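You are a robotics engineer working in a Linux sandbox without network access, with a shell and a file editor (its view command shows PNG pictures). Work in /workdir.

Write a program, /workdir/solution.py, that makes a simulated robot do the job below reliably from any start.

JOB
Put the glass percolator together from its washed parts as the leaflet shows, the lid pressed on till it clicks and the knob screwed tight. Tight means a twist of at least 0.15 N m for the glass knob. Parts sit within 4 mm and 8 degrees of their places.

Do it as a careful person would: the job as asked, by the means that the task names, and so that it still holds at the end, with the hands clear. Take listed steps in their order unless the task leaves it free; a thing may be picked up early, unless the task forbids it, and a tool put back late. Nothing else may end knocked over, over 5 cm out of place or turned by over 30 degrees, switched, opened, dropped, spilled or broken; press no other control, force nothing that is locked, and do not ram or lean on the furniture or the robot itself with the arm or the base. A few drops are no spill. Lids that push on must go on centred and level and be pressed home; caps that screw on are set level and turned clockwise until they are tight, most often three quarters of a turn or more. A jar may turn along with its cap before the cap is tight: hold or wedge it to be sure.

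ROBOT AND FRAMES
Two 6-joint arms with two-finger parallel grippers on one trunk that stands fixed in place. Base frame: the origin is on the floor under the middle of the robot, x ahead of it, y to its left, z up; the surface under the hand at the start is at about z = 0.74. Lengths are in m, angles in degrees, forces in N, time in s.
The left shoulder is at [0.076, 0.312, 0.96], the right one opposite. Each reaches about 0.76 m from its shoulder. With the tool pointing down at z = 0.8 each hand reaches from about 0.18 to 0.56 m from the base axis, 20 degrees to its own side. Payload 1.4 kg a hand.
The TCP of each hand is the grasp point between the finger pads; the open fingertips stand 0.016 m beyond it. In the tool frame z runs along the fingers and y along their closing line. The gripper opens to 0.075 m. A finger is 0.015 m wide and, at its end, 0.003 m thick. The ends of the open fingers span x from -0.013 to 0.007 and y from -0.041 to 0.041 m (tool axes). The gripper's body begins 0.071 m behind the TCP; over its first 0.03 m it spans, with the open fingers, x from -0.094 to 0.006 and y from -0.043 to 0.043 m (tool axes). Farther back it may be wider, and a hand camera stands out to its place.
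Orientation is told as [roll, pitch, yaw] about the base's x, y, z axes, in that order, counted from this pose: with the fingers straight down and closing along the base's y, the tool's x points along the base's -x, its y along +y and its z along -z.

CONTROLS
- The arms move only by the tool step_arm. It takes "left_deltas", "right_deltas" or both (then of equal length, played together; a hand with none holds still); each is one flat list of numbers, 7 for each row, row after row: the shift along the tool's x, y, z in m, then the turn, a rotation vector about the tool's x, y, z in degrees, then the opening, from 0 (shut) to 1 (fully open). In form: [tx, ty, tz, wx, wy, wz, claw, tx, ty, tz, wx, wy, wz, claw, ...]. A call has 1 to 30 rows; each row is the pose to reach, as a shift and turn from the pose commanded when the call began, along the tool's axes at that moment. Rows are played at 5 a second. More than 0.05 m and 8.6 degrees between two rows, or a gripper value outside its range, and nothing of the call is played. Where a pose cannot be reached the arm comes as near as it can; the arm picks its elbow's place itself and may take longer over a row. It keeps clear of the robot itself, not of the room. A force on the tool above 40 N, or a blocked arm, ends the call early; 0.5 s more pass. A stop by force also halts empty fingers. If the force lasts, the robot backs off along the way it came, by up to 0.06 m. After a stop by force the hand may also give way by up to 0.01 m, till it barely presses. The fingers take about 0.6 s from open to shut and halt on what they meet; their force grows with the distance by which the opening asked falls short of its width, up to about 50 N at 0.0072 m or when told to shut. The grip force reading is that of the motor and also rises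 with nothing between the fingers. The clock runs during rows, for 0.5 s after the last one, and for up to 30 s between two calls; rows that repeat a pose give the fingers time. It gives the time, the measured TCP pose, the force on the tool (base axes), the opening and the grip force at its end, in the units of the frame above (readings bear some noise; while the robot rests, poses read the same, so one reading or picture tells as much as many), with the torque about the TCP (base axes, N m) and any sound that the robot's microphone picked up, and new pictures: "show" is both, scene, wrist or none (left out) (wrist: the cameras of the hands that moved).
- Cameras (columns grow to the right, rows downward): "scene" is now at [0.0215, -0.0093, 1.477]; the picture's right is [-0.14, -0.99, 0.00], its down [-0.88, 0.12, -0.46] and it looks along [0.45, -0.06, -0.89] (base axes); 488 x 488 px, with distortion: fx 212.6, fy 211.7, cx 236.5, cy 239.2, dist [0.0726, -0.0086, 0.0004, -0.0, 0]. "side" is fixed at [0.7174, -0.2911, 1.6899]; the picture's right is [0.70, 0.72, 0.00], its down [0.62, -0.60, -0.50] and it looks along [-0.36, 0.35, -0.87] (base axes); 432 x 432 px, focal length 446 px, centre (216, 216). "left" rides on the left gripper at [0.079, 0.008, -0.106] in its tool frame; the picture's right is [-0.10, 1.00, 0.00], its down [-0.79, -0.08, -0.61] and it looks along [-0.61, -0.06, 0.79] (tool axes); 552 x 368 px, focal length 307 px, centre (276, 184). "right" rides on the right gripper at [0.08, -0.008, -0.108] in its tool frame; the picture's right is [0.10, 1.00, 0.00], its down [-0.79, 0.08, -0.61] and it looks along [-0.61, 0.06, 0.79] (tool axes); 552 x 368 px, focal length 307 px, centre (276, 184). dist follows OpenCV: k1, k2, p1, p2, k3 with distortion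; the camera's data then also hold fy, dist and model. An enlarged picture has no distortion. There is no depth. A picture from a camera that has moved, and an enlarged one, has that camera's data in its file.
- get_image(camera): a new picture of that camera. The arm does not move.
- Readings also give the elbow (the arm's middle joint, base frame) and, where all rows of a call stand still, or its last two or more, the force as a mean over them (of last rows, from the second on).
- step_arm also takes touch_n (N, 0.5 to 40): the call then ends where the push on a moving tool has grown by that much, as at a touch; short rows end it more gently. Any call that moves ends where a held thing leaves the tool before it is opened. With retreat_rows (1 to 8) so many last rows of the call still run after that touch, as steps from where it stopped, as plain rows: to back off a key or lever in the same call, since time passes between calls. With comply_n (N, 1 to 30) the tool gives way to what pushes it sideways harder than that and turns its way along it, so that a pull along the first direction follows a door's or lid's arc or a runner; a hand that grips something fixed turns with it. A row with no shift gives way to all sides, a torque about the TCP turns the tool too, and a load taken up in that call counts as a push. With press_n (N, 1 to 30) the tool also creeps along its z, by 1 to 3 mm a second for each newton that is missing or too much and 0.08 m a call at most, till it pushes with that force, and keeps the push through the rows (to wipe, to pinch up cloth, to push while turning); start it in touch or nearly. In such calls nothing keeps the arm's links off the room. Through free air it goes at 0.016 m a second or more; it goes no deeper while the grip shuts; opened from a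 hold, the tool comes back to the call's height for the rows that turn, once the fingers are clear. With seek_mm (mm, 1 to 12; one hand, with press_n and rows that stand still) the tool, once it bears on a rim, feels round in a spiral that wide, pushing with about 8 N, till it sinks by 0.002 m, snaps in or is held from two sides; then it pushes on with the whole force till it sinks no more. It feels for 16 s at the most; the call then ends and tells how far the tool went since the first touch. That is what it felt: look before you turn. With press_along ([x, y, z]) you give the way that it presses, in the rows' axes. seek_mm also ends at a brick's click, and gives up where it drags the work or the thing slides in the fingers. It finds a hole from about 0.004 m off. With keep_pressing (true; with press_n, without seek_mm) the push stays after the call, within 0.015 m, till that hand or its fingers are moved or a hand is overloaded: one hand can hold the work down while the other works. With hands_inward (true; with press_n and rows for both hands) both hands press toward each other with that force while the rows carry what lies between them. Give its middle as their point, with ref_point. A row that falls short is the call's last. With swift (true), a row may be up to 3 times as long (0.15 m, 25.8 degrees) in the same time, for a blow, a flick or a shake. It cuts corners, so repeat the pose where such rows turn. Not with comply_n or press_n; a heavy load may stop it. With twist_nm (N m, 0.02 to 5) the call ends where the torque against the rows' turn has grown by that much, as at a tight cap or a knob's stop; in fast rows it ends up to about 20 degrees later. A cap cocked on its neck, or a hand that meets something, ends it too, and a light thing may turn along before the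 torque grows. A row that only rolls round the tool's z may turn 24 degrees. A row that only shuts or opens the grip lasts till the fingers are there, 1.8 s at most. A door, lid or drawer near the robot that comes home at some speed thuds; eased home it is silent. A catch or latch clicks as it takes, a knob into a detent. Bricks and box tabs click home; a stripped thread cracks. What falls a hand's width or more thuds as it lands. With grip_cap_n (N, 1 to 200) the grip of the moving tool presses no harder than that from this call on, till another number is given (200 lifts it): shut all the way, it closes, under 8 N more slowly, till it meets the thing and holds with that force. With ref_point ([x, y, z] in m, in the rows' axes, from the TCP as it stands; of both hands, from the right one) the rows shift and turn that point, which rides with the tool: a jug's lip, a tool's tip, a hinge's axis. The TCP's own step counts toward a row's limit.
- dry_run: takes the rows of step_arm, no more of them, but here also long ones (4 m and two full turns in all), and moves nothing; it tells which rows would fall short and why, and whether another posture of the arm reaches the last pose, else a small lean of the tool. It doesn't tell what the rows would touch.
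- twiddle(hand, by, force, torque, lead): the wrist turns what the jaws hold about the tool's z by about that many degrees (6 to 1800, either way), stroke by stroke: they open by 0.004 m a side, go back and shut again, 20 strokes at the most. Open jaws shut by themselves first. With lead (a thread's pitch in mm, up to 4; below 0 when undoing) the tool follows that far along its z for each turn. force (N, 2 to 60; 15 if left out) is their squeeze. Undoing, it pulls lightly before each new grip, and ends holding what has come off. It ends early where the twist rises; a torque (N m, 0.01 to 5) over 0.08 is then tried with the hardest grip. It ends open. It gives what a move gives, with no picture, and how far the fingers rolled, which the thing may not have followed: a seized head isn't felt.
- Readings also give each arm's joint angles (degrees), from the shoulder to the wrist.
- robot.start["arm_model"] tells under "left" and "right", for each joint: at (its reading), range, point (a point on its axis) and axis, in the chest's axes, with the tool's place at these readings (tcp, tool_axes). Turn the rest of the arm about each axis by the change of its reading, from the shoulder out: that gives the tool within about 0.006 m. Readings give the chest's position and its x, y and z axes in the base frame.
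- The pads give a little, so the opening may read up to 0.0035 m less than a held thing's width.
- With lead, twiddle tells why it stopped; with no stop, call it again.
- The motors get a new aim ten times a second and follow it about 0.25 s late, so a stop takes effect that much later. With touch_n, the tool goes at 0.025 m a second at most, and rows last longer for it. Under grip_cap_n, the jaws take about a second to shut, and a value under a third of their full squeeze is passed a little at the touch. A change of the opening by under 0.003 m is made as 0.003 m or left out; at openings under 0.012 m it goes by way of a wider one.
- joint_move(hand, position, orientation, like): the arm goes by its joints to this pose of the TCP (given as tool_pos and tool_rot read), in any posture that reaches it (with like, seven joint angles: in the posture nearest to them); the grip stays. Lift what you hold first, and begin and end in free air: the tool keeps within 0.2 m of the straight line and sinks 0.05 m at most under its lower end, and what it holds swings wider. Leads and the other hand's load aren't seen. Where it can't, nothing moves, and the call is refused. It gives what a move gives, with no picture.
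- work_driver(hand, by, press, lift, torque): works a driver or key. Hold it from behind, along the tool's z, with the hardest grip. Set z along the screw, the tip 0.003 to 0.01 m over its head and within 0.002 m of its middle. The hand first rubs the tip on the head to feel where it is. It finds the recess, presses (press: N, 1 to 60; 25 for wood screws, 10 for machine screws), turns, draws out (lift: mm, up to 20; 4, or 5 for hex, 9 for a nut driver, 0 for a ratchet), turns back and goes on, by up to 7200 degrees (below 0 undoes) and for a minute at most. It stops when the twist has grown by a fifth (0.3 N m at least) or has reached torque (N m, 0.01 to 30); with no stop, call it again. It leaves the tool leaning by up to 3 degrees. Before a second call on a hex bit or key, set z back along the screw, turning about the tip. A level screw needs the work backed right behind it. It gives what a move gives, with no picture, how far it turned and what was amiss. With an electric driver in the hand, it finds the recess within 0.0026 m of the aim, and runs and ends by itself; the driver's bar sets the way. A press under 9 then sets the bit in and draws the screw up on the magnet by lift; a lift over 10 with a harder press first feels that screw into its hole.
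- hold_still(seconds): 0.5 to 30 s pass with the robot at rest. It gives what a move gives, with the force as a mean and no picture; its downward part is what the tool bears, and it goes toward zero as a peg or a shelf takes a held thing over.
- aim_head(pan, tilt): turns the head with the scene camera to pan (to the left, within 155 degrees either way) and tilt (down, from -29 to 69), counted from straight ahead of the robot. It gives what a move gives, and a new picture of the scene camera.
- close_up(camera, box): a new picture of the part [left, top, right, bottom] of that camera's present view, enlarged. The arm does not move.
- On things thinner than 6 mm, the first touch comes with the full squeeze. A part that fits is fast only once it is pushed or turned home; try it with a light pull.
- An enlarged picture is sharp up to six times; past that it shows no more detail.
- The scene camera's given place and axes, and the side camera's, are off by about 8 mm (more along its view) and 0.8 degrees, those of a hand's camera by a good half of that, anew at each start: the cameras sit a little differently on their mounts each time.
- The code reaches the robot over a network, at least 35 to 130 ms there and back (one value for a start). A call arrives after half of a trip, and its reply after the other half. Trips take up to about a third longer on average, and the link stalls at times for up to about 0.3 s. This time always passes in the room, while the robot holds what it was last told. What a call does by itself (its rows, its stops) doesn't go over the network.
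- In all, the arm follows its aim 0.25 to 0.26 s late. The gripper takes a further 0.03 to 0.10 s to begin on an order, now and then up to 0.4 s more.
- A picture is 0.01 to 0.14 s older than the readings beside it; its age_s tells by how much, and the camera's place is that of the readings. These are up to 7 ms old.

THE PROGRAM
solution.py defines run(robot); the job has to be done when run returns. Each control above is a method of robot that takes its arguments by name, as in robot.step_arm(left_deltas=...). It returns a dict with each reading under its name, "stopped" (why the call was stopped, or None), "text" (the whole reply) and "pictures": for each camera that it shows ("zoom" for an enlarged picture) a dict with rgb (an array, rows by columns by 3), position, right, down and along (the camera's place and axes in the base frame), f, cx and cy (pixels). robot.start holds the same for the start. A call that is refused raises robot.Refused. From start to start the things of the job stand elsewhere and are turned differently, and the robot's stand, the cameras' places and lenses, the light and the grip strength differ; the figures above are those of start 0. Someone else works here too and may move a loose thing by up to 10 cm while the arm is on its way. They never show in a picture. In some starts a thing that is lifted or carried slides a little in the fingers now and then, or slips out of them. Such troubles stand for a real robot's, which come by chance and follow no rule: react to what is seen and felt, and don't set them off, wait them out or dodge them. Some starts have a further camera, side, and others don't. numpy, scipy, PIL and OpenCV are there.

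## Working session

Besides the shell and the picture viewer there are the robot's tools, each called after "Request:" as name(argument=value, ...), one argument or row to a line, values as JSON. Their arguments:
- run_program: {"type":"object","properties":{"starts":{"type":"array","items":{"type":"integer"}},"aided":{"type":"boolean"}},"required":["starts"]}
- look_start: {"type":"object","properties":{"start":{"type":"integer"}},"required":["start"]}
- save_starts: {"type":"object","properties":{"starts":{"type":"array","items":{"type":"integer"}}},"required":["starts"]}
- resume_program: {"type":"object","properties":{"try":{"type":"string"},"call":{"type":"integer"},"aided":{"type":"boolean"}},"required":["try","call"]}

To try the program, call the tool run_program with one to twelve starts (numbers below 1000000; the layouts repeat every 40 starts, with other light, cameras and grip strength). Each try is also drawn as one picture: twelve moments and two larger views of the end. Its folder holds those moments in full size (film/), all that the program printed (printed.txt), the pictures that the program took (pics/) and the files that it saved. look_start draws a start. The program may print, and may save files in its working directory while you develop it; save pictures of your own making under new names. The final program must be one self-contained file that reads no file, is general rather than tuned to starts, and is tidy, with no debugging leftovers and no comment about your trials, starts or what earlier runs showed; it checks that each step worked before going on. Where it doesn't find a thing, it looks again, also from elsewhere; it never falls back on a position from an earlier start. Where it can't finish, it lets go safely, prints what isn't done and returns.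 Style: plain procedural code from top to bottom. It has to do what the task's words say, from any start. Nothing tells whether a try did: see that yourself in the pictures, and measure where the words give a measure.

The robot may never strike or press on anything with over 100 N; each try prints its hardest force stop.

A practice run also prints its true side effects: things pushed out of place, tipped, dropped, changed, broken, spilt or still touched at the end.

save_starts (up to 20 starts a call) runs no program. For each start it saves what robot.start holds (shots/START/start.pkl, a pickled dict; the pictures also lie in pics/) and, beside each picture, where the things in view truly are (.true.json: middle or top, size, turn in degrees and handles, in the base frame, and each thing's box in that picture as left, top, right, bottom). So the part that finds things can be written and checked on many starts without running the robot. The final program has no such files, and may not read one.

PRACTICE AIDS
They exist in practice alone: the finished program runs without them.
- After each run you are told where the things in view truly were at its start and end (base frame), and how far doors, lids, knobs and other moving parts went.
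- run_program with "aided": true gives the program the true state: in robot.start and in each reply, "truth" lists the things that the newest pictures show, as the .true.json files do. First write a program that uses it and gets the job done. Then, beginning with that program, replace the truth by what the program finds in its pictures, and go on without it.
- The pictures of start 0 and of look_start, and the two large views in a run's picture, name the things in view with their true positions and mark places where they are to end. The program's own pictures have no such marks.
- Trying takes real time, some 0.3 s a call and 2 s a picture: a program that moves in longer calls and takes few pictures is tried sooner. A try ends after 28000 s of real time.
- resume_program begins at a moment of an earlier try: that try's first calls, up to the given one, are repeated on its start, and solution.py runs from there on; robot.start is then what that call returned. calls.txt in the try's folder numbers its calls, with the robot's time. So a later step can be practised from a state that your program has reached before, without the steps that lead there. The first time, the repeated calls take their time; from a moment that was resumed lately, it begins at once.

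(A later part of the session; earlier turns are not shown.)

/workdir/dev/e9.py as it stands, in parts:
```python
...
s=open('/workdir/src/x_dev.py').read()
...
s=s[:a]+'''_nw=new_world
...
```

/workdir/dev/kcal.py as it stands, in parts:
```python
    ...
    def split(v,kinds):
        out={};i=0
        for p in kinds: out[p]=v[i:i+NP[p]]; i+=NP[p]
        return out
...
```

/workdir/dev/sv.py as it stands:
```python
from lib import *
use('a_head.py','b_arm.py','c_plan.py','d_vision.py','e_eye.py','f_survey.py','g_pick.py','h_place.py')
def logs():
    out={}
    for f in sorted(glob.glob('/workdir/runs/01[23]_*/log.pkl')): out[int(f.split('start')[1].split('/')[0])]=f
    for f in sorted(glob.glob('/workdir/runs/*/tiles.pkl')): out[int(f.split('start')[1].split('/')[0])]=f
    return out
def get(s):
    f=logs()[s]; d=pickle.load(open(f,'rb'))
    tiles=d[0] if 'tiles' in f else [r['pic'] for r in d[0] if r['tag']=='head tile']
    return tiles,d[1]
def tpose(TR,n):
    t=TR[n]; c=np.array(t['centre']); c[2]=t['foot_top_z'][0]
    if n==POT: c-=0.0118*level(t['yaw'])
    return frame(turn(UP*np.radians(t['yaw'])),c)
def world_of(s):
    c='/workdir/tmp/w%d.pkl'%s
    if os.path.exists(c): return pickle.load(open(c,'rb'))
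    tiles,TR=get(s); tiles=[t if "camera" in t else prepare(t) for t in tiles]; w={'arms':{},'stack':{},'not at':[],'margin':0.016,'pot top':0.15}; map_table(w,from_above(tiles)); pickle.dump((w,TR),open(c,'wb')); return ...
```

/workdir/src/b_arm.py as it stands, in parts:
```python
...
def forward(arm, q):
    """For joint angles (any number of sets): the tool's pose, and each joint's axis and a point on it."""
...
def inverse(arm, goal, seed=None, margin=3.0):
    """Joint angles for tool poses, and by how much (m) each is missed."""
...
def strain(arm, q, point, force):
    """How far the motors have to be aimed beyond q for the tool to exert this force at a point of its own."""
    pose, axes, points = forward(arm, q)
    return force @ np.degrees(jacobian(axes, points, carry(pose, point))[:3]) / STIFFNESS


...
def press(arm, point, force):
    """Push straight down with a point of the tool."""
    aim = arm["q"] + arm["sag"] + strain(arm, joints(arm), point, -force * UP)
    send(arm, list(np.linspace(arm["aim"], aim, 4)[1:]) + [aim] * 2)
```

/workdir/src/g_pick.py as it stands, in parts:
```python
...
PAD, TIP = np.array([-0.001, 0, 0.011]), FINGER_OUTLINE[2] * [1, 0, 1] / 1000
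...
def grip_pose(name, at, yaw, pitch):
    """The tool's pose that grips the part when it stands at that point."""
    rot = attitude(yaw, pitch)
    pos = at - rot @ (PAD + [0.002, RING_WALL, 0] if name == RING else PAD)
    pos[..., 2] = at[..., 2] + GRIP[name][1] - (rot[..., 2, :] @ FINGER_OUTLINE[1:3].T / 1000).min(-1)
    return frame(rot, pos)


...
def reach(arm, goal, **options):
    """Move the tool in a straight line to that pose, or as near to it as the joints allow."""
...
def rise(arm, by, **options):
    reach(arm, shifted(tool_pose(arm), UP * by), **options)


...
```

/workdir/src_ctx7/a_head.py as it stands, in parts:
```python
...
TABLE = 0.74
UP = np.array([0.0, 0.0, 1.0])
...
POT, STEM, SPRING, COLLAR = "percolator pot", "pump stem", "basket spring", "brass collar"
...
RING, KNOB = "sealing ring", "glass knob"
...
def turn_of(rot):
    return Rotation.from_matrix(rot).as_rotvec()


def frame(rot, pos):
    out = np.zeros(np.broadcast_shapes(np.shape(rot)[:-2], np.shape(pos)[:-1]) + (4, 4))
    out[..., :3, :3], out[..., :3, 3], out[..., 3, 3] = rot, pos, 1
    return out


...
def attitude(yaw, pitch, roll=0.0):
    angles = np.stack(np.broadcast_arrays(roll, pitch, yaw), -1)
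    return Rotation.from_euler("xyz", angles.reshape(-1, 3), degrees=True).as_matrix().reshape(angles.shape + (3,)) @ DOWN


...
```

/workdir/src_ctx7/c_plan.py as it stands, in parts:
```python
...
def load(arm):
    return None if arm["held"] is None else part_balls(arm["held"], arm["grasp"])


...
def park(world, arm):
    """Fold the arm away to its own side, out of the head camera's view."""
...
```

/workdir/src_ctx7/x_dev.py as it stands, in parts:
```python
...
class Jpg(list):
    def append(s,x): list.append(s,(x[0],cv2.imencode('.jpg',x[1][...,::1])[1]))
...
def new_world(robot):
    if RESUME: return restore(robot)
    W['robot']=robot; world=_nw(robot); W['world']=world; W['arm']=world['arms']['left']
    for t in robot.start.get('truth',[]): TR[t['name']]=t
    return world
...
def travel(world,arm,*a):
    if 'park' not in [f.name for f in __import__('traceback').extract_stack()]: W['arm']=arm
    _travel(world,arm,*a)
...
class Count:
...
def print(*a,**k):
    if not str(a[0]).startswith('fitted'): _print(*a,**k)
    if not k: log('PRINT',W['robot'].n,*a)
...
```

```bash
cd /workdir/dev; cat > o14.py <<'EOF'
from sv import *
w,TR,_,_=pickle.load(open('/workdir/runs/037_start10/state_619.pkl','rb'))
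arm=w['arms']['left']
for l in open('/workdir/runs/040_start10/moves.txt'):
    n=int(l.split()[0])
    if n in (635,636,652,657,658,659,675):
        a,q=[np.array(x.split(),float) for x in re.findall(r'\[([^\]]*)\]',l)[:2]]
        A,Q=forward(arm,a)[0],forward(arm,q)[0]; print(n,1000*(A-Q)[:3,3],round(1000*np.linalg.norm((A-Q)[:3,3])),np.degrees(np.linalg.norm(turn_of(A[:3,:3]@Q[:3,:3].T))).round(1),a-q)
for run,hand,pitch,yaws in (('037_start23/state_531','right',-28,(63,45,30)),):
    w,TR,_,_=pickle.load(open('/workdir/runs/%s.pkl'%run,'rb')); arm=w['arms'][hand]; print(w['parts'][POT][:3,3])
    for yaw in yaws:
        q=inverse(arm,grip_pose(KNOB,w['parts'][POT][:3,3]+UP*0.148,yaw,pitch))[0]
        a=q+strain(arm,q,PAD,-27*UP); A,Q=forward(arm,a)[0],forward(arm,q)[0]; print(yaw,1000*(A-Q)[:3,3],round(1000*np.linalg.norm((A-Q)[:3,3])),np.degrees(np.linalg.norm(turn_of(A[:3,:3]@Q[:3,:3].T))).round(1),a-q)
EOF
python3 o14.py; cd ..; for r in runs/03[57]_*; do echo $r $(grep "stroke" $r/log.txt | tail -1 | cut -d' ' -f6-7) $(grep twist $r/log.txt | sed 's/.*extra=\([-0-9.]*\) force=\([0-9]*\).*yaws \[\(.*\), \(.*\), \(.*\)\]/\1 \2 \3 \4 \5/' | awk '$1>0.06{d=$3-$4; while(d<0)d+=360; printf "%s@%d/%d ",$1,d,$4}' | tr ' ' '\n' | tail -12| tr '\n' ' '); done
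```

```text
635 [-124.85   38.1   -55.86] 142 26.5 [-0.15  7.87  5.04 13.63  0.07 -0.05]
636 [-132.16   39.66  -57.06] 149 28.0 [-0.03  8.3   5.31 14.38  0.06 -0.08]
652 [-84.51  26.03 -56.96] 105 17.1 [-0.15  8.52  4.77  3.76  0.14 -0.02]
657 [-73.24  25.13 -62.54] 100 17.0 [-0.23  4.64  3.05  9.29 -0.14 -0.08]
658 [-86.73  27.58 -71.92] 116 19.7 [-0.02  5.63  3.56 10.51 -0.18 -0.01]
659 [-101.46   30.84  -84.7 ] 136 23.0 [ 0.02  6.96  3.98 12.06 -0.49  0.09]
675 [-100.45   30.64  -53.42] 118 20.6 [-0.02  8.08  5.05  7.48  0.43 -0.1 ]
[ 0.56 -0.14  0.74]
63 [ -75.02  -36.26 -103.49] 133 24.7 [ 0.06  9.57  5.96  8.68  4.8  -0.  ]
45 [ -88.8   -36.84 -104.93] 142 27.1 [ 0.06  9.58  6.26 11.08  2.92 -0.  ]
30 [ -95.33  -36.16 -105.71] 147 28.1 [ 0.06  9.59  6.38 12.16  1.2  -0.  ]
runs/035_start0 left=0.0 pitch=-10.0 0.1@298/-103 0.16@295/-104 0.19@293/-107 0.21@292/-110 0.25@290/-113
runs/035_start1 left=1.0 pitch=-16.0 0.08@189/112 0.07@59/112 0.23@51/109 0.2@50/106 0.21@48/103 0.27@48/99
runs/035_start12 left=0.0 pitch=-10.0 0.19@60/-12 0.19@59/-14 0.19@59/-17 0.19@58/-20 0.24@57/-23
runs/035_start22
runs/035_start3 left=0.0 pitch=-10.0 0.13@75/170 0.19@72/168 0.24@71/165 0.22@70/162
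runs/035_start5 left=0.0 pitch=-10.0 0.13@61/39 0.18@58/37 0.23@55/35 0.22@54/32
runs/035_start7 left=0.0 pitch=-10.0 0.08@302/-144 0.15@45/-146 0.2@42/-148 0.2@40/-150 0.24@40/-154
runs/035_start9 left=1.0 pitch=-10.0 0.15@237/-177 0.23@235/180 0.21@234/177 0.25@235/173
runs/037_start10 left=0.0 pitch=-10.0 0.15@283/-12 0.21@281/-15 0.27@280/-18 0.23@280/-22
runs/037_start11 left=1.0 pitch=-10.0 0.13@207/-8 0.13@203/-9 0.2@202/-12 0.21@200/-15 0.21@199/-18
runs/037_start17 left=1.0 pitch=-10.0 0.07@79/102 0.15@118/101 0.19@115/99 0.22@113/96 0.2@112/93
runs/037_start2 left=1.0 pitch=-16.0 0.08@190/132 0.19@182/130 0.24@181/126 0.24@179/123 0.27@179/119
runs/037_start20 left=0.0 pitch=-10.0 0.18@108/-46 0.19@106/-48 0.26@105/-51 0.23@103/-54
runs/037_start23 left=0.0 pitch=-22.0 0.09@297/121 0.11@293/120 0.16@291/117 0.18@289/112 0.14@289/109 0.17@289/107 0.17@289/104 0.19@288/101 0.2@288/97 0.21@287/94
runs/037_start26 left=0.0 pitch=-10.0 0.18@333/22 0.19@331/20 0.22@329/17 0.25@328/14
runs/037_start6
```

```bash
cd /workdir; cat > src/y_t.py <<'EOF'
RESUME=('037_start10',619)
def run(robot):
    world=new_world(Count(robot)); arm=world['arms']['left']; park(world,arm['other'])
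    for at,pitch in (([0.55,0.15],-16),([0.42,0.2],-36),([0.55,0.15],-34),([0.55,0.15],-24),([0.6,0.14],-24),([0.6,0.14],-34)):
        at=np.r_[at,TABLE]; rot=attitude(-15,pitch)
        travel(world,arm,inverse(arm,frame(rot,at+UP*0.03-rot@TIP))[0],0.002)
        reach(arm,frame(rot,at-UP*0.004-rot@TIP),pace=0.3,free=False); ts=[]
        for f in range(14,38,3):
            t=arm['reply']['clock']
            try: press(arm,TIP,f); ok=True
            except Trouble as e: ok=False
            ts.append(round(arm['reply']['clock']-t,1))
            if not ok: break
            a,b=forward(arm,arm['aim'])[0],forward(arm,arm['q'])[0]
            last=(f,(arm['aim']-arm['q']).round(1)[1:4],(1000*(a-b)[:3,3]).round(),arm['force'].round())
        print(at[:2],pitch,last,'ok' if ok else 'FAIL',ts)
        press(arm,TIP,0); rise(arm,0.04)
EOF
dev/b.sh x_dev.py y_t.py
```

```text
(no output)
```

Request:
resume_program(
  try="037_start10",
  call=619,
  aided=true,
)

```text
start 10: the program crashed; ended at 859 s after 25 calls; force stops 1, the hardest at 42 N; side effects: none; picture: runs/041_start10/film.png
truly, at the start (base frame, m): percolator pot middle [0.44, -0.02, 0.806], turned 113.0 degrees; pump stem middle [0.206, 0.272, 0.811], turned 140.0 degrees; basket spring middle [0.264, 0.538, 0.749], turned -60.0 degrees; brass collar middle [0.378, 0.319, 0.744], turned -177.0 degrees; coffee basket middle [0.502, 0.133, 0.758], turned -116.0 degrees; mesh filter middle [0.687, 0.103, 0.75], turned -66.0 degrees; spreader plate middle [0.526, 0.312, 0.748], turned -80.0 degrees; sealing ring middle [0.202, 0.395, 0.762], turned -33.0 degrees; pot lid middle [0.331, 0.229, 0.756], turned -15.0 degrees; glass knob middle [0.723, 0.179, 0.754],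 turned -81.0 degrees; draining board middle [0.159, 0.421, 0.75], turned -33.0 degrees; leaflet middle [0.588, 0.48, 0.873], turned -43.0 degrees
truly, at the end (base frame, m): percolator pot middle [0.44, -0.02, 0.806], turned 113.0 degrees; spreader plate middle [0.443, -0.03, 0.872], turned -121.0 degrees; sealing ring middle [0.445, -0.032, 0.885], turned 145.0 degrees; pot lid middle [0.445, -0.031, 0.881], turned -10.0 degrees; glass knob middle [0.723, 0.179, 0.754], turned -81.0 degrees; draining board middle [0.157, 0.419, 0.75], turned -33.0 degrees; leaflet middle [0.588, 0.48, 0.873], turned -43.0 degrees
[0.55 0.15] -16 (32, array([9.8, 5.4, 3.9]), array([-91.,  30., -94.]), array([-0., -0., 28.])) FAIL [1.5, 1.6, 1.6, 1.5, 1.6, 1.5, 1.6, 1.1]
[0.42 0.2 ] -36 (23, array([ 4.2,  2.8, 12.9]), array([-88.,  27., -44.]), array([-2.,  1., 23.])) FAIL [1.6, 1.5, 1.6, 1.6, 1.1]
Traceback (most recent call last):
  File "solution.py", line 2323, in run
    travel(world,arm,inverse(arm,frame(rot,at+UP*0.03-rot@TIP))[0],0.002)
    ~~~~~~^^^^^^^^^^^^^^^^^^^^^^^^^^^^^^^^^^^^^^^^^^^^^^^^^^^^^^^^^^^^^^^
  File "solution.py", line 2261, in travel
    _travel(world,arm,*a)
    ~~~~~~~^^^^^^^^^^^^^^
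  File "solution.py", line 426, in travel
    glide(arm, best[1:], gap)
    ~~~~~^^^^^^^^^^^^^^^^^^^^
  File "solution.py", line 236, in glide
    send(arm, aims + [aims[-1]] * 2 + [rows[-1] + arm["sag"]], gap)
    ~~~~^^^^^^^^^^^^^^^^^^^^^^^^^^^^^^^^^^^^^^^^^^^^^^^^^^^^^^^^^^^
  File "solution.py", line 2284, in send
    try: _send(arm,aims,gap,**o)
         ~~~~~^^^^^^^^^^^^^^^^^^
  File "solution.py", line 204, in send
    raise Trouble("the %s arm stopped: %s" % (arm["hand"], reply["stopped"] or "out of reach"))
<run_path>.Trouble: the left arm stopped: stopped in row 6 (left hand): the force on the tool passed its limit at 42 N (the readings are from after the stop); the commanded pose is now the measured one
```

```bash
cd /workdir; cut -c1-200 runs/041_start10/moves.txt | sed 's/ sag.*//; s/ [a-z_<>]*>\([a-z_]*\) n/ \1 n/' | tail -18; cat runs/041_start10/log.txt | cut -c1-200
```

```text
627 l press n5 aim [16.8  63.39 74.82 35.04 91.75  2.09] q [16.92 56.99 71.55 32.06 91.69  2.1 ] tcp [550.2 151.6 752.9] F [ 0. -1. 18.]
628 l press n5 aim [16.85 64.5  75.38 35.35 91.76  2.09] q [17.02 57.15 71.5  32.18 91.69  2.1 ] tcp [549.2 151.  751.8] F [-2. -1. 20.]
629 l press n5 aim [16.95 65.66 75.86 35.72 91.77  2.09] q [17.07 57.29 71.69 32.2  91.68  2.11] tcp [547.4 151.2 749.7] F [-0. -0. 24.]
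630 l press n5 aim [17.   66.78 76.54 35.87 91.78  2.09] q [17.02 57.39 71.77 32.18 91.59  2.1 ] tcp [546.7 151.6 748.6] F [-1.  1. 27.]
631 l press n5 aim [16.96 67.87 77.14 36.08 91.75  2.07] q [17.06 58.06 71.75 32.23 91.61  2.1 ] tcp [544.2 152.1 743.2] F [-0. -0. 28.]
632 l press n5 aim [17.01 69.49 77.54 35.85 91.78  2.07] q [17.01 56.55 71.52 32.24 91.8   2.1 ] tcp [551.  150.9 756.6] F [-3.  0.  7.]
633 l press n5 aim [16.89 56.26 71.18 32.38 91.77  2.12] q [16.88 56.5  71.48 32.28 91.71  2.  ] tcp [551.5 151.6 757.2] F [-4.  0.  3.]
634 l glide n6 aim [16.68 50.86 67.7  40.07 91.64  1.93] q [16.89 54.31 69.49 38.19 91.7   2.  ] tcp [545.4 153.3 781.9] F [-0. -0. -1.]
635 l glide n19 aim [ 15.61  14.54 141.44 -18.27  93.84   0.44] q [ 16.26  17.52 141.01 -16.8   92.47   1.21] tcp [411.  203.5 780.1] F [0. 0. 0.]
636 l glide n11 aim [ 17.15  26.02 142.65 -27.59  93.45   1.17] q [ 16.5   23.   142.11 -22.19  92.8    1.2 ] tcp [405.8 204.7 754.1] F [-12.   3.  22.]
637 l press n5 aim [ 16.4   25.72 143.89 -13.88  92.52   1.24] q [ 16.61  23.12 142.17 -21.51  92.5    1.5 ] tcp [401.9 204.2 752. ] F [-4.  0. 19.]
638 l press n5 aim [ 16.51  26.5  144.38 -11.81  92.27   1.51] q [ 16.58  23.16 142.2  -21.4   92.36   1.51] tcp [401.1 204.2 751.5] F [-3.  1. 21.]
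639 l press n5 aim [ 16.49  27.21 144.86 -10.1   92.14   1.51] q [ 16.58  23.33 142.2  -21.4   92.31   1.6 ] tcp [400.4 204.1 750.6] F [-2.  1. 22.]
640 l press n5 aim [ 16.5   28.07 145.3   -8.52  92.08   1.58] q [ 16.66  23.89 142.48 -21.41  92.22   1.6 ] tcp [396.2 204.7 746.5] F [-2.  1. 23.]
641 l press n5 aim [ 16.58  29.23 145.93  -7.4   92.     1.57] q [ 16.72  24.1  142.49 -21.41  92.19   1.7 ] tcp [395.3 204.5 745.3] F [-2.  0. 25.]
642 l press n5 aim [ 16.61  23.56 142.02 -21.24  92.16   1.72] q [ 16.48  24.   142.16 -20.82  92.11   1.6 ] tcp [396.2 205.5 746.2] F [-3.  0. 24.]
643 l glide n7 aim [ 16.21  12.41 139.11  -8.36  91.96   1.48] q [ 16.34  21.01 137.99  -1.41  92.08   1.41] tcp [361.8 217.1 754.5] F [ 4. -2.  5.]
644 l glide n13 aim [18.26 41.25 99.38  3.58 94.39  2.92] q [ 16.76  27.77 125.26  14.68  92.72   1.49] tcp [367.5 214.9 755.4] F [ 2. -1.  9.]
  !! 632 stopped in row 3 (left hand): the arm was blocked (hand on something outside); the commanded pose is now the measured one []
PRINT 632 [0.55 0.15] -16 (32, array([9.8, 5.4, 3.9]), array([-91.,  30., -94.]), array([-0., -0., 28.])) FAIL [1.5, 1.6, 1.6, 1.5, 1.6, 1.5, 1.6, 1.1]
  !! 641 None ["left hand out of reach, approached as far as the arm can: row 3 (row 3: the arm would meet the robot's body; short by 0.006 m and 1.0 degrees)"]
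PRINT 641 [0.42 0.2 ] -36 (23, array([ 4.2,  2.8, 12.9]), array([-88.,  27., -44.]), array([-2.,  1., 23.])) FAIL [1.6, 1.5, 1.6, 1.6, 1.1]
  !! 644 stopped in row 6 (left hand): the force on the tool passed its limit at 42 N (the readings are from after the stop); the commanded pose is now the measured one []
```

```bash
cd /workdir && ls && wc -l src/*.py && cat dev/b.sh && cat src/y_t.py && cat src/x_dev.py
```

```text
dev
pics
runs
shots
solution.py
src
src_ctx2
src_ctx3
src_ctx4
src_ctx5
src_ctx6
src_ctx7
start0
tmp
    87 src/a_head.py
   203 src/b_arm.py
   146 src/c_plan.py
   312 src/d_vision.py
    89 src/e_eye.py
   286 src/f_survey.py
   296 src/g_pick.py
   304 src/h_place.py
    99 src/i_knob.py
   182 src/j_route.py
   176 src/k_main.py
    62 src/x_collect.py
   137 src/x_dev.py
    62 src/x_survey.py
    11 src/x_t.py
    17 src/y_t.py
  2469 total
#!/bin/bash
cd /workdir; dev/build.sh $(cd src; ls [a-w]_*.py) "$@"
RESUME=('037_start10',619)
def run(robot):
    world=new_world(Count(robot)); arm=world['arms']['left']; park(world,arm['other'])
    for at,pitch in (([0.55,0.15],-16),([0.42,0.2],-36),([0.55,0.15],-34),([0.55,0.15],-24),([0.6,0.14],-24),([0.6,0.14],-34)):
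        at=np.r_[at,TABLE]; rot=attitude(-15,pitch)
        travel(world,arm,inverse(arm,frame(rot,at+UP*0.03-rot@TIP))[0],0.002)
        reach(arm,frame(rot,at-UP*0.004-rot@TIP),pace=0.3,free=False); ts=[]
        for f in range(14,38,3):
            t=arm['reply']['clock']
            try: press(arm,TIP,f); ok=True
            except Trouble as e: ok=False
            ts.append(round(arm['reply']['clock']-t,1))
            if not ok: break
            a,b=forward(arm,arm['aim'])[0],forward(arm,arm['q'])[0]
            last=(f,(arm['aim']-arm['q']).round(1)[1:4],(1000*(a-b)[:3,3]).round(),arm['force'].round())
        print(at[:2],pitch,last,'ok' if ok else 'FAIL',ts)
        press(arm,TIP,0); rise(arm,0.04)


import pickle, time
LOGF=open('log.txt','w')
def log(*a): print(*a,file=LOGF,flush=True)
class Jpg(list):
    def append(s,x): list.append(s,(x[0],cv2.imencode('.jpg',x[1][...,::1])[1]))
PICS=Jpg(); TR={}; T0=time.time(); W={}
np.set_printoptions(precision=2,suppress=True,linewidth=200)
def truth(cam='scene'):
    r=W['robot'].get_image(camera=cam)
    for t in r.get('truth',[]):
        o=TR.get(t['name'])
        if o and t['name']!=W.get('name') and t['name'] not in W['world']['stack'] and np.linalg.norm(np.subtract(o['centre'],t['centre']))>0.004: log('  MOVED',W['robot'].n,t['name'],o['centre'],t['centre'],o['yaw'],t['yaw'],t['tilt'])
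        TR[t['name']]=t
    return r
def tpose(n):
    t=TR[n]; c=np.array(t['centre']); c[2]=t['foot_top_z'][0]
    if n==POT: c-=0.0118*level(t['yaw'])
    return frame(turn(UP*np.radians(t['yaw'])),c)
def note(what,name,**kw):
    s=' '.join('%s=%s'%(k,np.round(1.0*v,2)) for k,v in kw.items())
    if what not in('line','route','stroke') and (what!='twist' or kw['extra']>0.06 or kw['by']<13):
        arm=W['arm']; r=truth(arm['hand']); PICS.append((what+' '+name,r['pictures'][arm['hand']]['rgb']))
        if name in TR:
            t=TR[name]; s+=' true-pot %s z %.0f tilt %s'%(1000*(tpose(name)-tpose(POT))[:2,3],1000*(t['foot_top_z'][0]-TABLE),t['tilt'])
        if arm['held']:
            h=tool_pose(arm)@arm['grasp']; s+=' | bel %s'%(1000*(h-W['world']['parts'][POT])[:3,3])
        s+=' F %s'%arm['force'].round(0)
        if name==KNOB and KNOB in TR: s+=' yaws %s'%[TR[n]['yaw'] for n in (KNOB,LID,POT)]
        if what=='twist': PICS.pop()
    elif what=='twist': return
    log(' ',W['robot'].n,what,name.split()[1],s)
def overlay(m,pose,pic):
    pts,uv,normal,seen=outline(m,pose,pic); seen&=in_view(pic,pts,uv); im=(255*(pic["rgb"]/255.)**0.8).astype(np.uint8)
    if seen.any():
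        off,st=edge_offsets(pic,uv[seen],normal[seen],2)
        for (u,v),o,s in zip(uv[seen],off,st): cv2.circle(im,(int(u*16),int(v*16)),18,(0,255,0) if s>0.4 and abs(o)<1 else (255,0,255),-1,cv2.LINE_AA,4)
    return im
_snap=snap
def snap(arm,*a):
    W['pic']=_snap(arm,*a); return W['pic']
_look=look
def look(arm,name,pose,aside,solids=()):
    r=_look(arm,name,pose,aside,solids); PICS.append(('%s %.2f'%(name,r[1]),overlay(MODELS[name],r[0],W['pic'])))
    if VERB: log('   look',name,'s%.2f'%r[1],'d',1000*carry(r[0]-pose,MODELS[name]['at'].mean(0)),'tilt',np.degrees(r[0][:2,2]))
    return r
_ss=see_stacked
def see_stacked(world,arm,name,*a):
    s=_ss(world,arm,name,*a); p=world['stack'][name]; PICS.append(('in %s %.2f'%(name,s),overlay(MODELS[name],world['parts'][POT]@p,W['pic'])))
    if VERB: log('   stacked',name,'s%.2f'%s,'top',1000*world['parts'][POT][:3,:3]@carry(p,UP*SIZE[name][1]),'z %.1f'%(p[2,3]*1000),'tilt',np.degrees(p[:2,2]))
    return s
_nw=new_world
def new_world(robot):
    if RESUME: return restore(robot)
    W['robot']=robot; world=_nw(robot); W['world']=world; W['arm']=world['arms']['left']
    for t in robot.start.get('truth',[]): TR[t['name']]=t
    return world
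_fm=find_mount
def find_mount(arm):
    if not RESUME: log('mount',round(_fm(arm),2))
_tiles=head_tiles
def head_tiles(robot):
    t=_tiles(robot); truth(); W['ns']=W.get('ns',0)+1
    pickle.dump(([{k:p[k] for k in ('rgb','camera','f','centre','free')} for p in t],dict(TR)),open('tiles.pkl' if W['ns']==1 and not RESUME else 'again%d.pkl'%W['ns'],'wb')); return t
_fa=from_above
def from_above(tiles,table=None):
    p=_fa(tiles,table)
    if table is not None:
        W['nh']=W.get('nh',0)+1; pickle.dump(([{k:p[k] for k in ('rgb','camera','f','centre','free')} for p in tiles],dict(TR),table),open('hand%d.pkl'%W['nh'],'wb')); log('  hand view',W['robot'].n,p['camera'][:3,3])
    return p
_lt=look_tipped
def look_tipped(arm,name,at,aside):
    r=_lt(arm,name,at,aside); PICS.append(('tipped %s %.2f'%(name,r[1]),overlay(MODELS[name],r[0],W['pic']))); log('  tipped',name,'s%.2f'%r[1],'at',r[0][:3,3]*1000,'axis',r[0][:3,2]); return r
_survey=survey
def survey(world):
    _survey(world); log('survey',{n.split()[1]:(1000*(p-tpose(n))[:3,3]).round().tolist() for n,p in world['parts'].items() if n in TR})
_travel=travel
def travel(world,arm,*a):
    if 'park' not in [f.name for f in __import__('traceback').extract_stack()]: W['arm']=arm
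    _travel(world,arm,*a)
_pick=pick
def pick(world,arm,name,*a):
    r=_pick(world,arm,name,*a)
    if r: note('picked',name,grasp=arm['grasp'][:3,3]*1000,open=arm['opening']*1000,pitch=held_pitch(arm),roll=np.degrees(arm['grasp'][1,2]))
    return r
_back=back_off
def back_off(world):
    if world['parts'] and world['stale']: note('trouble',W['name'])
    _back(world)
class Count:
    def __init__(s,r): s.r=r; s.n=0; s.start=r.start; s.Refused=r.Refused
    def __getattr__(s,k):
        f=getattr(s.r,k)
        def g(**kw):
            s.n+=1; out=f(**kw)
            if k!='close_up' and k!='get_image' and (out.get('stopped') or re.search('click|thud|crack|sound|hear|reach',out['text'])): log('  !!',s.n,out.get('stopped'),re.findall('.*(?:click|thud|crack|sound|hear|reach).*',out['text']))
            return out
        return g
import re, traceback
MOVES=open('moves.txt','w')
_send=send
def send(arm,aims,gap=None,**o):
    try: _send(arm,aims,gap,**o)
    finally:
        a=np.array(aims); st=[f.name for f in traceback.extract_stack()][-5:-1]
        MOVES.write('%d %s %s n%d aim %s q %s tcp %s F %s sag %s\n'%(W['robot'].n,arm['hand'][0],'>'.join(st),len(a),a[max(0,len(a)-2)],arm['q'],(1000*tool_pose(arm)[:3,3]).round(1),arm['force'].round(0),arm['sag'])); MOVES.flush()
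def save(tag):
    w=W['world']; w['robot']=None
    for a in w['arms'].values(): a['robot']=None; a['reply']={k:v for k,v in a['reply'].items() if k!='pictures'}
    pickle.dump((w,TR,W.get('arm',{}).get('hand'),W.get('yaw')),open('state_%d.pkl'%W['robot'].n,'wb')); log('STATE',W['robot'].n,tag)
    for a in w['arms'].values(): a['robot']=W['robot']
    w['robot']=W['robot']
def restore(robot):
    import glob
    w,tr,hand,yaw=pickle.load(open(sorted(glob.glob('/workdir/runs/%s*/state_%d.pkl'%RESUME))[0],'rb')); TR.update(tr); robot.n=RESUME[1]
    w['robot']=robot; W.update(robot=robot,world=w,arm=w['arms'].get(hand,{}),yaw=yaw)
    w.setdefault('failed',[]); w.setdefault('over pot',None); w.setdefault('stale',False)
    for a in w['arms'].values(): a['robot']=robot; a.setdefault('idle',[]); a.setdefault('stiff',[])
    return w
_print=print
def print(*a,**k):
    if not str(a[0]).startswith('fitted'): _print(*a,**k)
    if not k: log('PRINT',W['robot'].n,*a)
_fs=finish_step
def finish_step(world,name):
    if name in world['stack'] and name!=KNOB: return
    if ORDER.index(name)>=UPTO: raise Trouble('upto')
    W['name']=name; save(name); _fs(world,name)
_run=run
def run(robot):
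    try:
        _run(Count(robot)); truth(); print('END %.0fs'%(time.time()-T0),[(n.split()[1],round(1000*(TR[n]['foot_top_z'][0]-TABLE)),TR[n]['tilt']) for n in ORDER if n in TR])
    finally:
        for a in W['world']['arms'].values(): log(a['hand'],'err',a['error'],'kick',a['kick'].ravel())
        pickle.dump(list(PICS),open('pics.pkl','wb')); log('peak MB',__import__('resource').getrusage(0).ru_maxrss//1024)
UPTO=9; VERB=True; RESUME=None
```

```bash
cd /workdir && cat src/a_head.py src/b_arm.py
```

```text
"""Put the glass percolator together.

The head camera finds the parts. Each part is then picked and set in its place under the eye of the hand's
own camera, which fits edge models of the parts to its pictures. Lengths are in m and angles in degrees,
except in the edge models, which are written in mm. Poses are 4 x 4 frames in the base frame; a part's own
frame has its origin in the middle of its underside and z along its axis.
"""
import cv2
import numpy as np
from scipy.spatial import ConvexHull
from scipy.spatial.transform import Rotation

TABLE = 0.74
UP = np.array([0.0, 0.0, 1.0])
DOWN = np.diag([-1.0, 1.0, -1.0])
HANDS = ("left", "right")
FULL_GAP = 0.075

POT, STEM, SPRING, COLLAR = "percolator pot", "pump stem", "basket spring", "brass collar"
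BASKET, FILTER, PLATE, LID = "coffee basket", "mesh filter", "spreader plate", "pot lid"
RING, KNOB = "sealing ring", "glass knob"
ORDER = (STEM, SPRING, COLLAR, BASKET, FILTER, PLATE, LID, RING, KNOB)

# Outer radius and height of each part.
SIZE = {POT: (0.046, 0.133), STEM: (0.028, 0.142), SPRING: (0.007, 0.018), COLLAR: (0.010, 0.009),
        BASKET: (0.030, 0.036), FILTER: (0.0265, 0.020), PLATE: (0.030, 0.015), LID: (0.046, 0.032),
        RING: (0.020, 0.004), KNOB: (0.019, 0.028)}


class Trouble(Exception):
    """A step did not work out."""


# ---------------------------------------------------------------- geometry

def unit(v):
    return v / np.linalg.norm(v, axis=-1, keepdims=True)


def turn(vector):
    return Rotation.from_rotvec(vector).as_matrix()


def turn_of(rot):
    return Rotation.from_matrix(rot).as_rotvec()


def frame(rot, pos):
    out = np.zeros(np.broadcast_shapes(np.shape(rot)[:-2], np.shape(pos)[:-1]) + (4, 4))
    out[..., :3, :3], out[..., :3, 3], out[..., 3, 3] = rot, pos, 1
    return out


def upright(pos):
    return frame(np.eye(3), pos)


def shifted(pose, by):
    return frame(pose[..., :3, :3], pose[..., :3, 3] + by)


def carry(pose, points):
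    return points @ np.swapaxes(pose[..., :3, :3], -1, -2) + (pose[:3, 3] if pose.ndim == 2 else pose[..., None, :3, 3])


def swing(a, b):
    """The smallest rotation that takes direction a to direction b."""
    cross = np.cross(a, b)
    return turn(unit(cross + 1e-12) * np.arctan2(np.linalg.norm(cross), a @ b))


def angle_between(a, b):
    return np.degrees(np.arctan2(np.linalg.norm(np.cross(a, b)), a @ b))


def attitude(yaw, pitch, roll=0.0):
    angles = np.stack(np.broadcast_arrays(roll, pitch, yaw), -1)
    return Rotation.from_euler("xyz", angles.reshape(-1, 3), degrees=True).as_matrix().reshape(angles.shape + (3,)) @ DOWN


def heading(v):
    return np.degrees(np.arctan2(v[..., 1], v[..., 0]))


def level(yaw):
    return np.stack([np.cos(np.radians(yaw)), np.sin(np.radians(yaw)), 0.0 * yaw], -1)


# ---------------------------------------------------------------- the arms

JOINTS = [0, 1, 3, 4, 5, 6]
FRICTION = np.array([0.52, 1.6, 1.0, 1.3, 1.15, 0.92])
STIFFNESS = np.radians([80.0, 80, 80, 10, 10, 10])
# The elbow's range. Nearer to the straight arm than this, the hand does not go where it is sent.
ELBOW = 34.0, 150.0


def new_arm(robot, hand):
    """The state of one arm. q is what its motors read; error is how far its joints (degrees) and its base
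    (degrees about x and y, mm) truly lie from what they read, and doubt is the covariance of that."""
    start = robot.start
    given = {key: np.array(value, float) for key, value in start["arm_model"][hand].items()}
    arm = {"robot": robot, "hand": hand, "at": given["at"][JOINTS], "limits": given["range"][JOINTS].T,
           "axis": unit(given["axis"][JOINTS]), "point": given["point"][JOINTS],
           "tool": frame(Rotation.from_matrix(given["tool_axes"].T).as_matrix(), given["tcp"]),
           "chest": upright(start["chest position"]), "drift": np.eye(4), "error": np.zeros(11),
           "sag": np.zeros(6), "friction": FRICTION.copy(), "kick": np.array([FRICTION, FRICTION]),
           "gap": FULL_GAP, "held": None, "heard": "", "blocked": False, "idle": [], "stiff": []}
    arm["base"] = carry(arm["chest"], arm["point"][0])
    note_reading(arm, start)
    arm["aim"] = arm["q"]
    return arm


def forward(arm, q):
    """For joint angles (any number of sets): the tool's pose, and each joint's axis and a point on it."""
    angles = np.radians(q - arm["at"])[..., None, None]
    pose = np.broadcast_to(arm["drift"] @ arm["chest"], np.shape(q)[:-1] + (4, 4))
    axes, points = [], []
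    for j, (axis, point) in enumerate(zip(arm["axis"], arm["point"])):
        axes.append(pose[..., :3, :3] @ axis)
        points.append(pose[..., :3, :3] @ point + pose[..., :3, 3])
        k = np.cross(np.eye(3), axis)
        rot = np.eye(3) + np.sin(angles[..., j, :, :]) * k + (1 - np.cos(angles[..., j, :, :])) * (k @ k)
        pose = pose @ frame(rot, point - rot @ point)
    return pose @ arm["tool"], np.stack(axes, -2), np.stack(points, -2)


def jacobian(axes, points, at):
    """Shift of the point (m) and turn (rad) for a degree of each joint."""
    return np.radians(np.swapaxes(np.concatenate([np.cross(axes, at[..., None, :] - points), axes], -1), -1, -2))


def inverse(arm, goal, seed=None, margin=3.0):
    """Joint angles for tool poses, and by how much (m) each is missed."""
    low, high = arm["limits"] + [[margin], [-margin]]
    low[2], high[2] = ELBOW
    if seed is None:
        seed = np.zeros(goal.shape[:-2] + (6,)) + [0, 45, 85, 30, 90, 0]
        seed[..., 0] = heading(goal[..., :3, 3] - arm["base"]) * arm["axis"][0, 2]
    q = np.clip(seed + np.zeros(goal.shape[:-2] + (6,)), low, high)
    weight = np.array([1, 1, 1, 0.3, 0.3, 0.3])
    for _ in range(30):
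        pose, axes, points = forward(arm, q)
        spin = turn_of((goal[..., :3, :3] @ np.swapaxes(pose[..., :3, :3], -1, -2)).reshape(-1, 3, 3))
        error = np.concatenate([goal[..., :3, 3] - pose[..., :3, 3], spin.reshape(q.shape[:-1] + (3,))], -1) * weight
        if np.abs(error).max() < 1e-5:
            break
        jac = jacobian(axes, points, pose[..., :3, 3]) * weight[:, None]
        for _ in range(2):
            back = np.swapaxes(jac, -1, -2)
            step = np.linalg.solve(back @ jac + 2e-8 * np.eye(6), back @ error[..., None])[..., 0]
            jac = jac * ~((q <= low) & (step < 0) | (q >= high) & (step > 0))[..., None, :]
        q = np.clip(q + step / np.maximum(1, np.abs(step).max(-1, keepdims=True) / 25), low, high)
    return q, np.linalg.norm(error, axis=-1)


def note_reading(arm, reply):
    hand = arm["hand"]
    q = np.array(reply[hand + "_joint angles"])[JOINTS]
    pose, axes, points = forward(arm, q)
    jac = jacobian(axes, points, pose[:3, 3])[:3]
    rounding = carry(arm["drift"], np.array(reply[hand + "_tool_pos"])) - pose[:3, 3]
    arm["q"] = q + jac.T @ np.linalg.solve(jac @ jac.T + 1e-6 * np.eye(3), rounding)
    arm["opening"], arm["force"] = reply[hand + "_finger_gap"], np.array(reply[hand + "_contact_force"])
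    arm["reply"] = reply


def joints(arm):
    return arm["q"] + arm["error"][:6]


def tool_pose(arm):
    return forward(arm, joints(arm))[0]


def send(arm, aims, gap=None, **options):
    """Play motor aims, one to a row."""
    arm["gap"] = arm["gap"] if gap is None else gap
    aims = np.clip(aims, arm["limits"][0] + 0.3, arm["limits"][1] - 0.3)
    aims[:, 2] = np.maximum(aims[:, 2], ELBOW[0] - 3)
    poses = [forward(arm, arm["aim"])[0]]
    for pose in forward(arm, aims)[0]:
        shift, spin = pose[:3, 3] - poses[-1][:3, 3], turn_of(pose[:3, :3] @ poses[-1][:3, :3].T)
        count = int(max(np.linalg.norm(shift) / 0.045, np.degrees(np.linalg.norm(spin)) / 8)) + 1
        poses += [frame(turn(-spin * k / count) @ pose[:3, :3], pose[:3, 3] - shift * k / count) for k in range(count)][::-1]
    arm["aim"] = aims[-1]
    for first in range(0, len(poses) - 1, 30):
        steps = np.linalg.inv(poses[first]) @ np.array(poses[first + 1:first + 31])
        claw = np.full(len(steps), min(arm["gap"] / FULL_GAP, 1.0))
        rows = np.c_[steps[:, :3, 3], np.degrees(turn_of(steps[:, :3, :3])), claw]
        try:
            reply = arm["robot"].step_arm(**{arm["hand"] + "_deltas": rows.ravel().tolist()}, **options)
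        except arm["robot"].Refused as refusal:
            arm["aim"], arm["blocked"] = arm["q"], True
            raise Trouble("a move of the %s arm was refused: %s" % (arm["hand"], refusal)) from refusal
        arm["heard"] += " " + (reply.get("heard") or "")
        for each in (arm, arm["other"]):
            note_reading(each, reply)
        if reply["stopped"] or "out of reach" in reply["text"]:
            for each in (arm, arm["other"]) if reply["stopped"] else (arm,):
                each["aim"] = each["q"]
            arm["blocked"] |= not reply["stopped"]
            raise Trouble("the %s arm stopped: %s" % (arm["hand"], reply["stopped"] or "out of reach"))


def take_up_aim(arm):
    """After a row that fell short, where the motors are aimed is not known. A move by the joints sets it afresh."""
    robot, hand, reply = arm["robot"], arm["hand"], arm["reply"]
    arm["blocked"] = False
    try:
        reply = robot.joint_move(hand=hand, position=reply[hand + "_tool_pos"], orientation=reply[hand + "_tool_rot"],
                                 like=reply[hand + "_joint angles"])
    except robot.Refused:
        return
    arm["aim"] = arm["q"]
    note_reading(arm, reply)


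def glide(arm, path, gap=None, pace=1.0, free=True):
    """Go through these joint angles. Each motor is aimed ahead by as much as its friction holds it back,
    which is learnt from the moves that end in free air."""
    path = np.vstack([joints(arm), path]) - arm["error"][:6]
    fine = np.vstack([np.linspace(a, b, 12, endpoint=False) for a, b in zip(path, path[1:])] + [path[-1]])
    poses = forward(arm, fine)[0]
    spin = np.degrees(np.linalg.norm(turn_of(poses[1:, :3, :3] @ np.swapaxes(poses[:-1, :3, :3], 1, 2)), axis=1))
    shift = np.linalg.norm(np.diff(poses[:, :3, 3], axis=0), axis=1)
    length = np.r_[0, np.cumsum(np.max([shift / 0.022, spin / 4.0, np.abs(np.diff(fine, axis=0)).max(1) / 5], 0) + 1e-9)]
    share = np.linspace(0, 1, int(length[-1] / pace) + 3)
    share -= 0.08 * np.sin(2 * np.pi * share) - 0.12 * share * (1 - share)
    rows = np.array([np.interp(share * length[-1], length, column) for column in fine.T]).T
    way, aims = np.zeros(6), []
    for before, row in zip(rows, rows[1:]):
        way = np.clip(way + (row - before) / 0.25, -1, 1)
        aims.append(row + arm["sag"] + way * arm["friction"])
    send(arm, aims + [aims[-1]] * 2 + [rows[-1] + arm["sag"]], gap)
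    moved = np.abs(rows[-1] - rows[max(0, len(rows) - 4)]) > 0.8
    short = np.clip(rows[-1] - arm["q"], -0.6, 0.6) * moved * free
    arm["sag"] += 0.2 * short
    arm["friction"] = np.clip(arm["friction"] + 0.2 * short * way, 0.5 * FRICTION, 2 * FRICTION)


def set_gap(arm, gap, **options):
    send(arm, [arm["q"] + arm["sag"]] * 3, gap, **options)


def way_to(arm, point, goal, used):
    """By how much these three joints have to turn to bring a point that rides with the tool to the goal."""
    step = np.zeros(6)
    for _ in range(2):
        pose, axes, points = forward(arm, joints(arm) + step)
        at = carry(pose, point)
        step[used] += np.linalg.solve(jacobian(axes, points, at)[:3, used], goal - at)
    return step


def creep(arm, step, tolerance):
    """Turn the joints by small angles, with short kicks against their friction, till each is within its tolerance."""
    goal = arm["q"] + step
    for _ in range(10):
        before, want = arm["q"], np.abs(goal - arm["q"])
        way = np.sign(goal - before) * (want > tolerance)
        if not way.any():
            break
        side = (way > 0).astype(int), np.arange(6)
        rest = np.where(way == 0, goal, before) + arm["sag"]
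        send(arm, [rest + way * (arm["kick"][side] + 1.2 * want)] * 2 + [rest + way * want])
        short = np.abs(way) * want - (arm["q"] - before) * way
        arm["kick"][side] += np.clip(0.5 * short + 0.06 * FRICTION * (short > 0.75 * want), -0.15, 0.25)
        arm["kick"] = np.clip(arm["kick"], 0.4 * FRICTION, 2.2 * FRICTION)


def strain(arm, q, point, force):
    """How far the motors have to be aimed beyond q for the tool to exert this force at a point of its own."""
    pose, axes, points = forward(arm, q)
    return force @ np.degrees(jacobian(axes, points, carry(pose, point))[:3]) / STIFFNESS


def shove(arm, poses, point, force):
    """Move through these poses while pushing straight down with a point of the tool."""
    path = inverse(arm, poses, joints(arm), 1.0)[0]
    lead = arm["sag"] - arm["error"][:6] + np.clip((path[-1] - joints(arm)) / 0.25, -1, 1) * arm["friction"]
    aims = [q + lead + strain(arm, q, point, -force * UP) for q in path]
    send(arm, aims + aims[-1:] * 2)


def press(arm, point, force):
    """Push straight down with a point of the tool."""
    aim = arm["q"] + arm["sag"] + strain(arm, joints(arm), point, -force * UP)
    send(arm, list(np.linspace(arm["aim"], aim, 4)[1:]) + [aim] * 2)
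```

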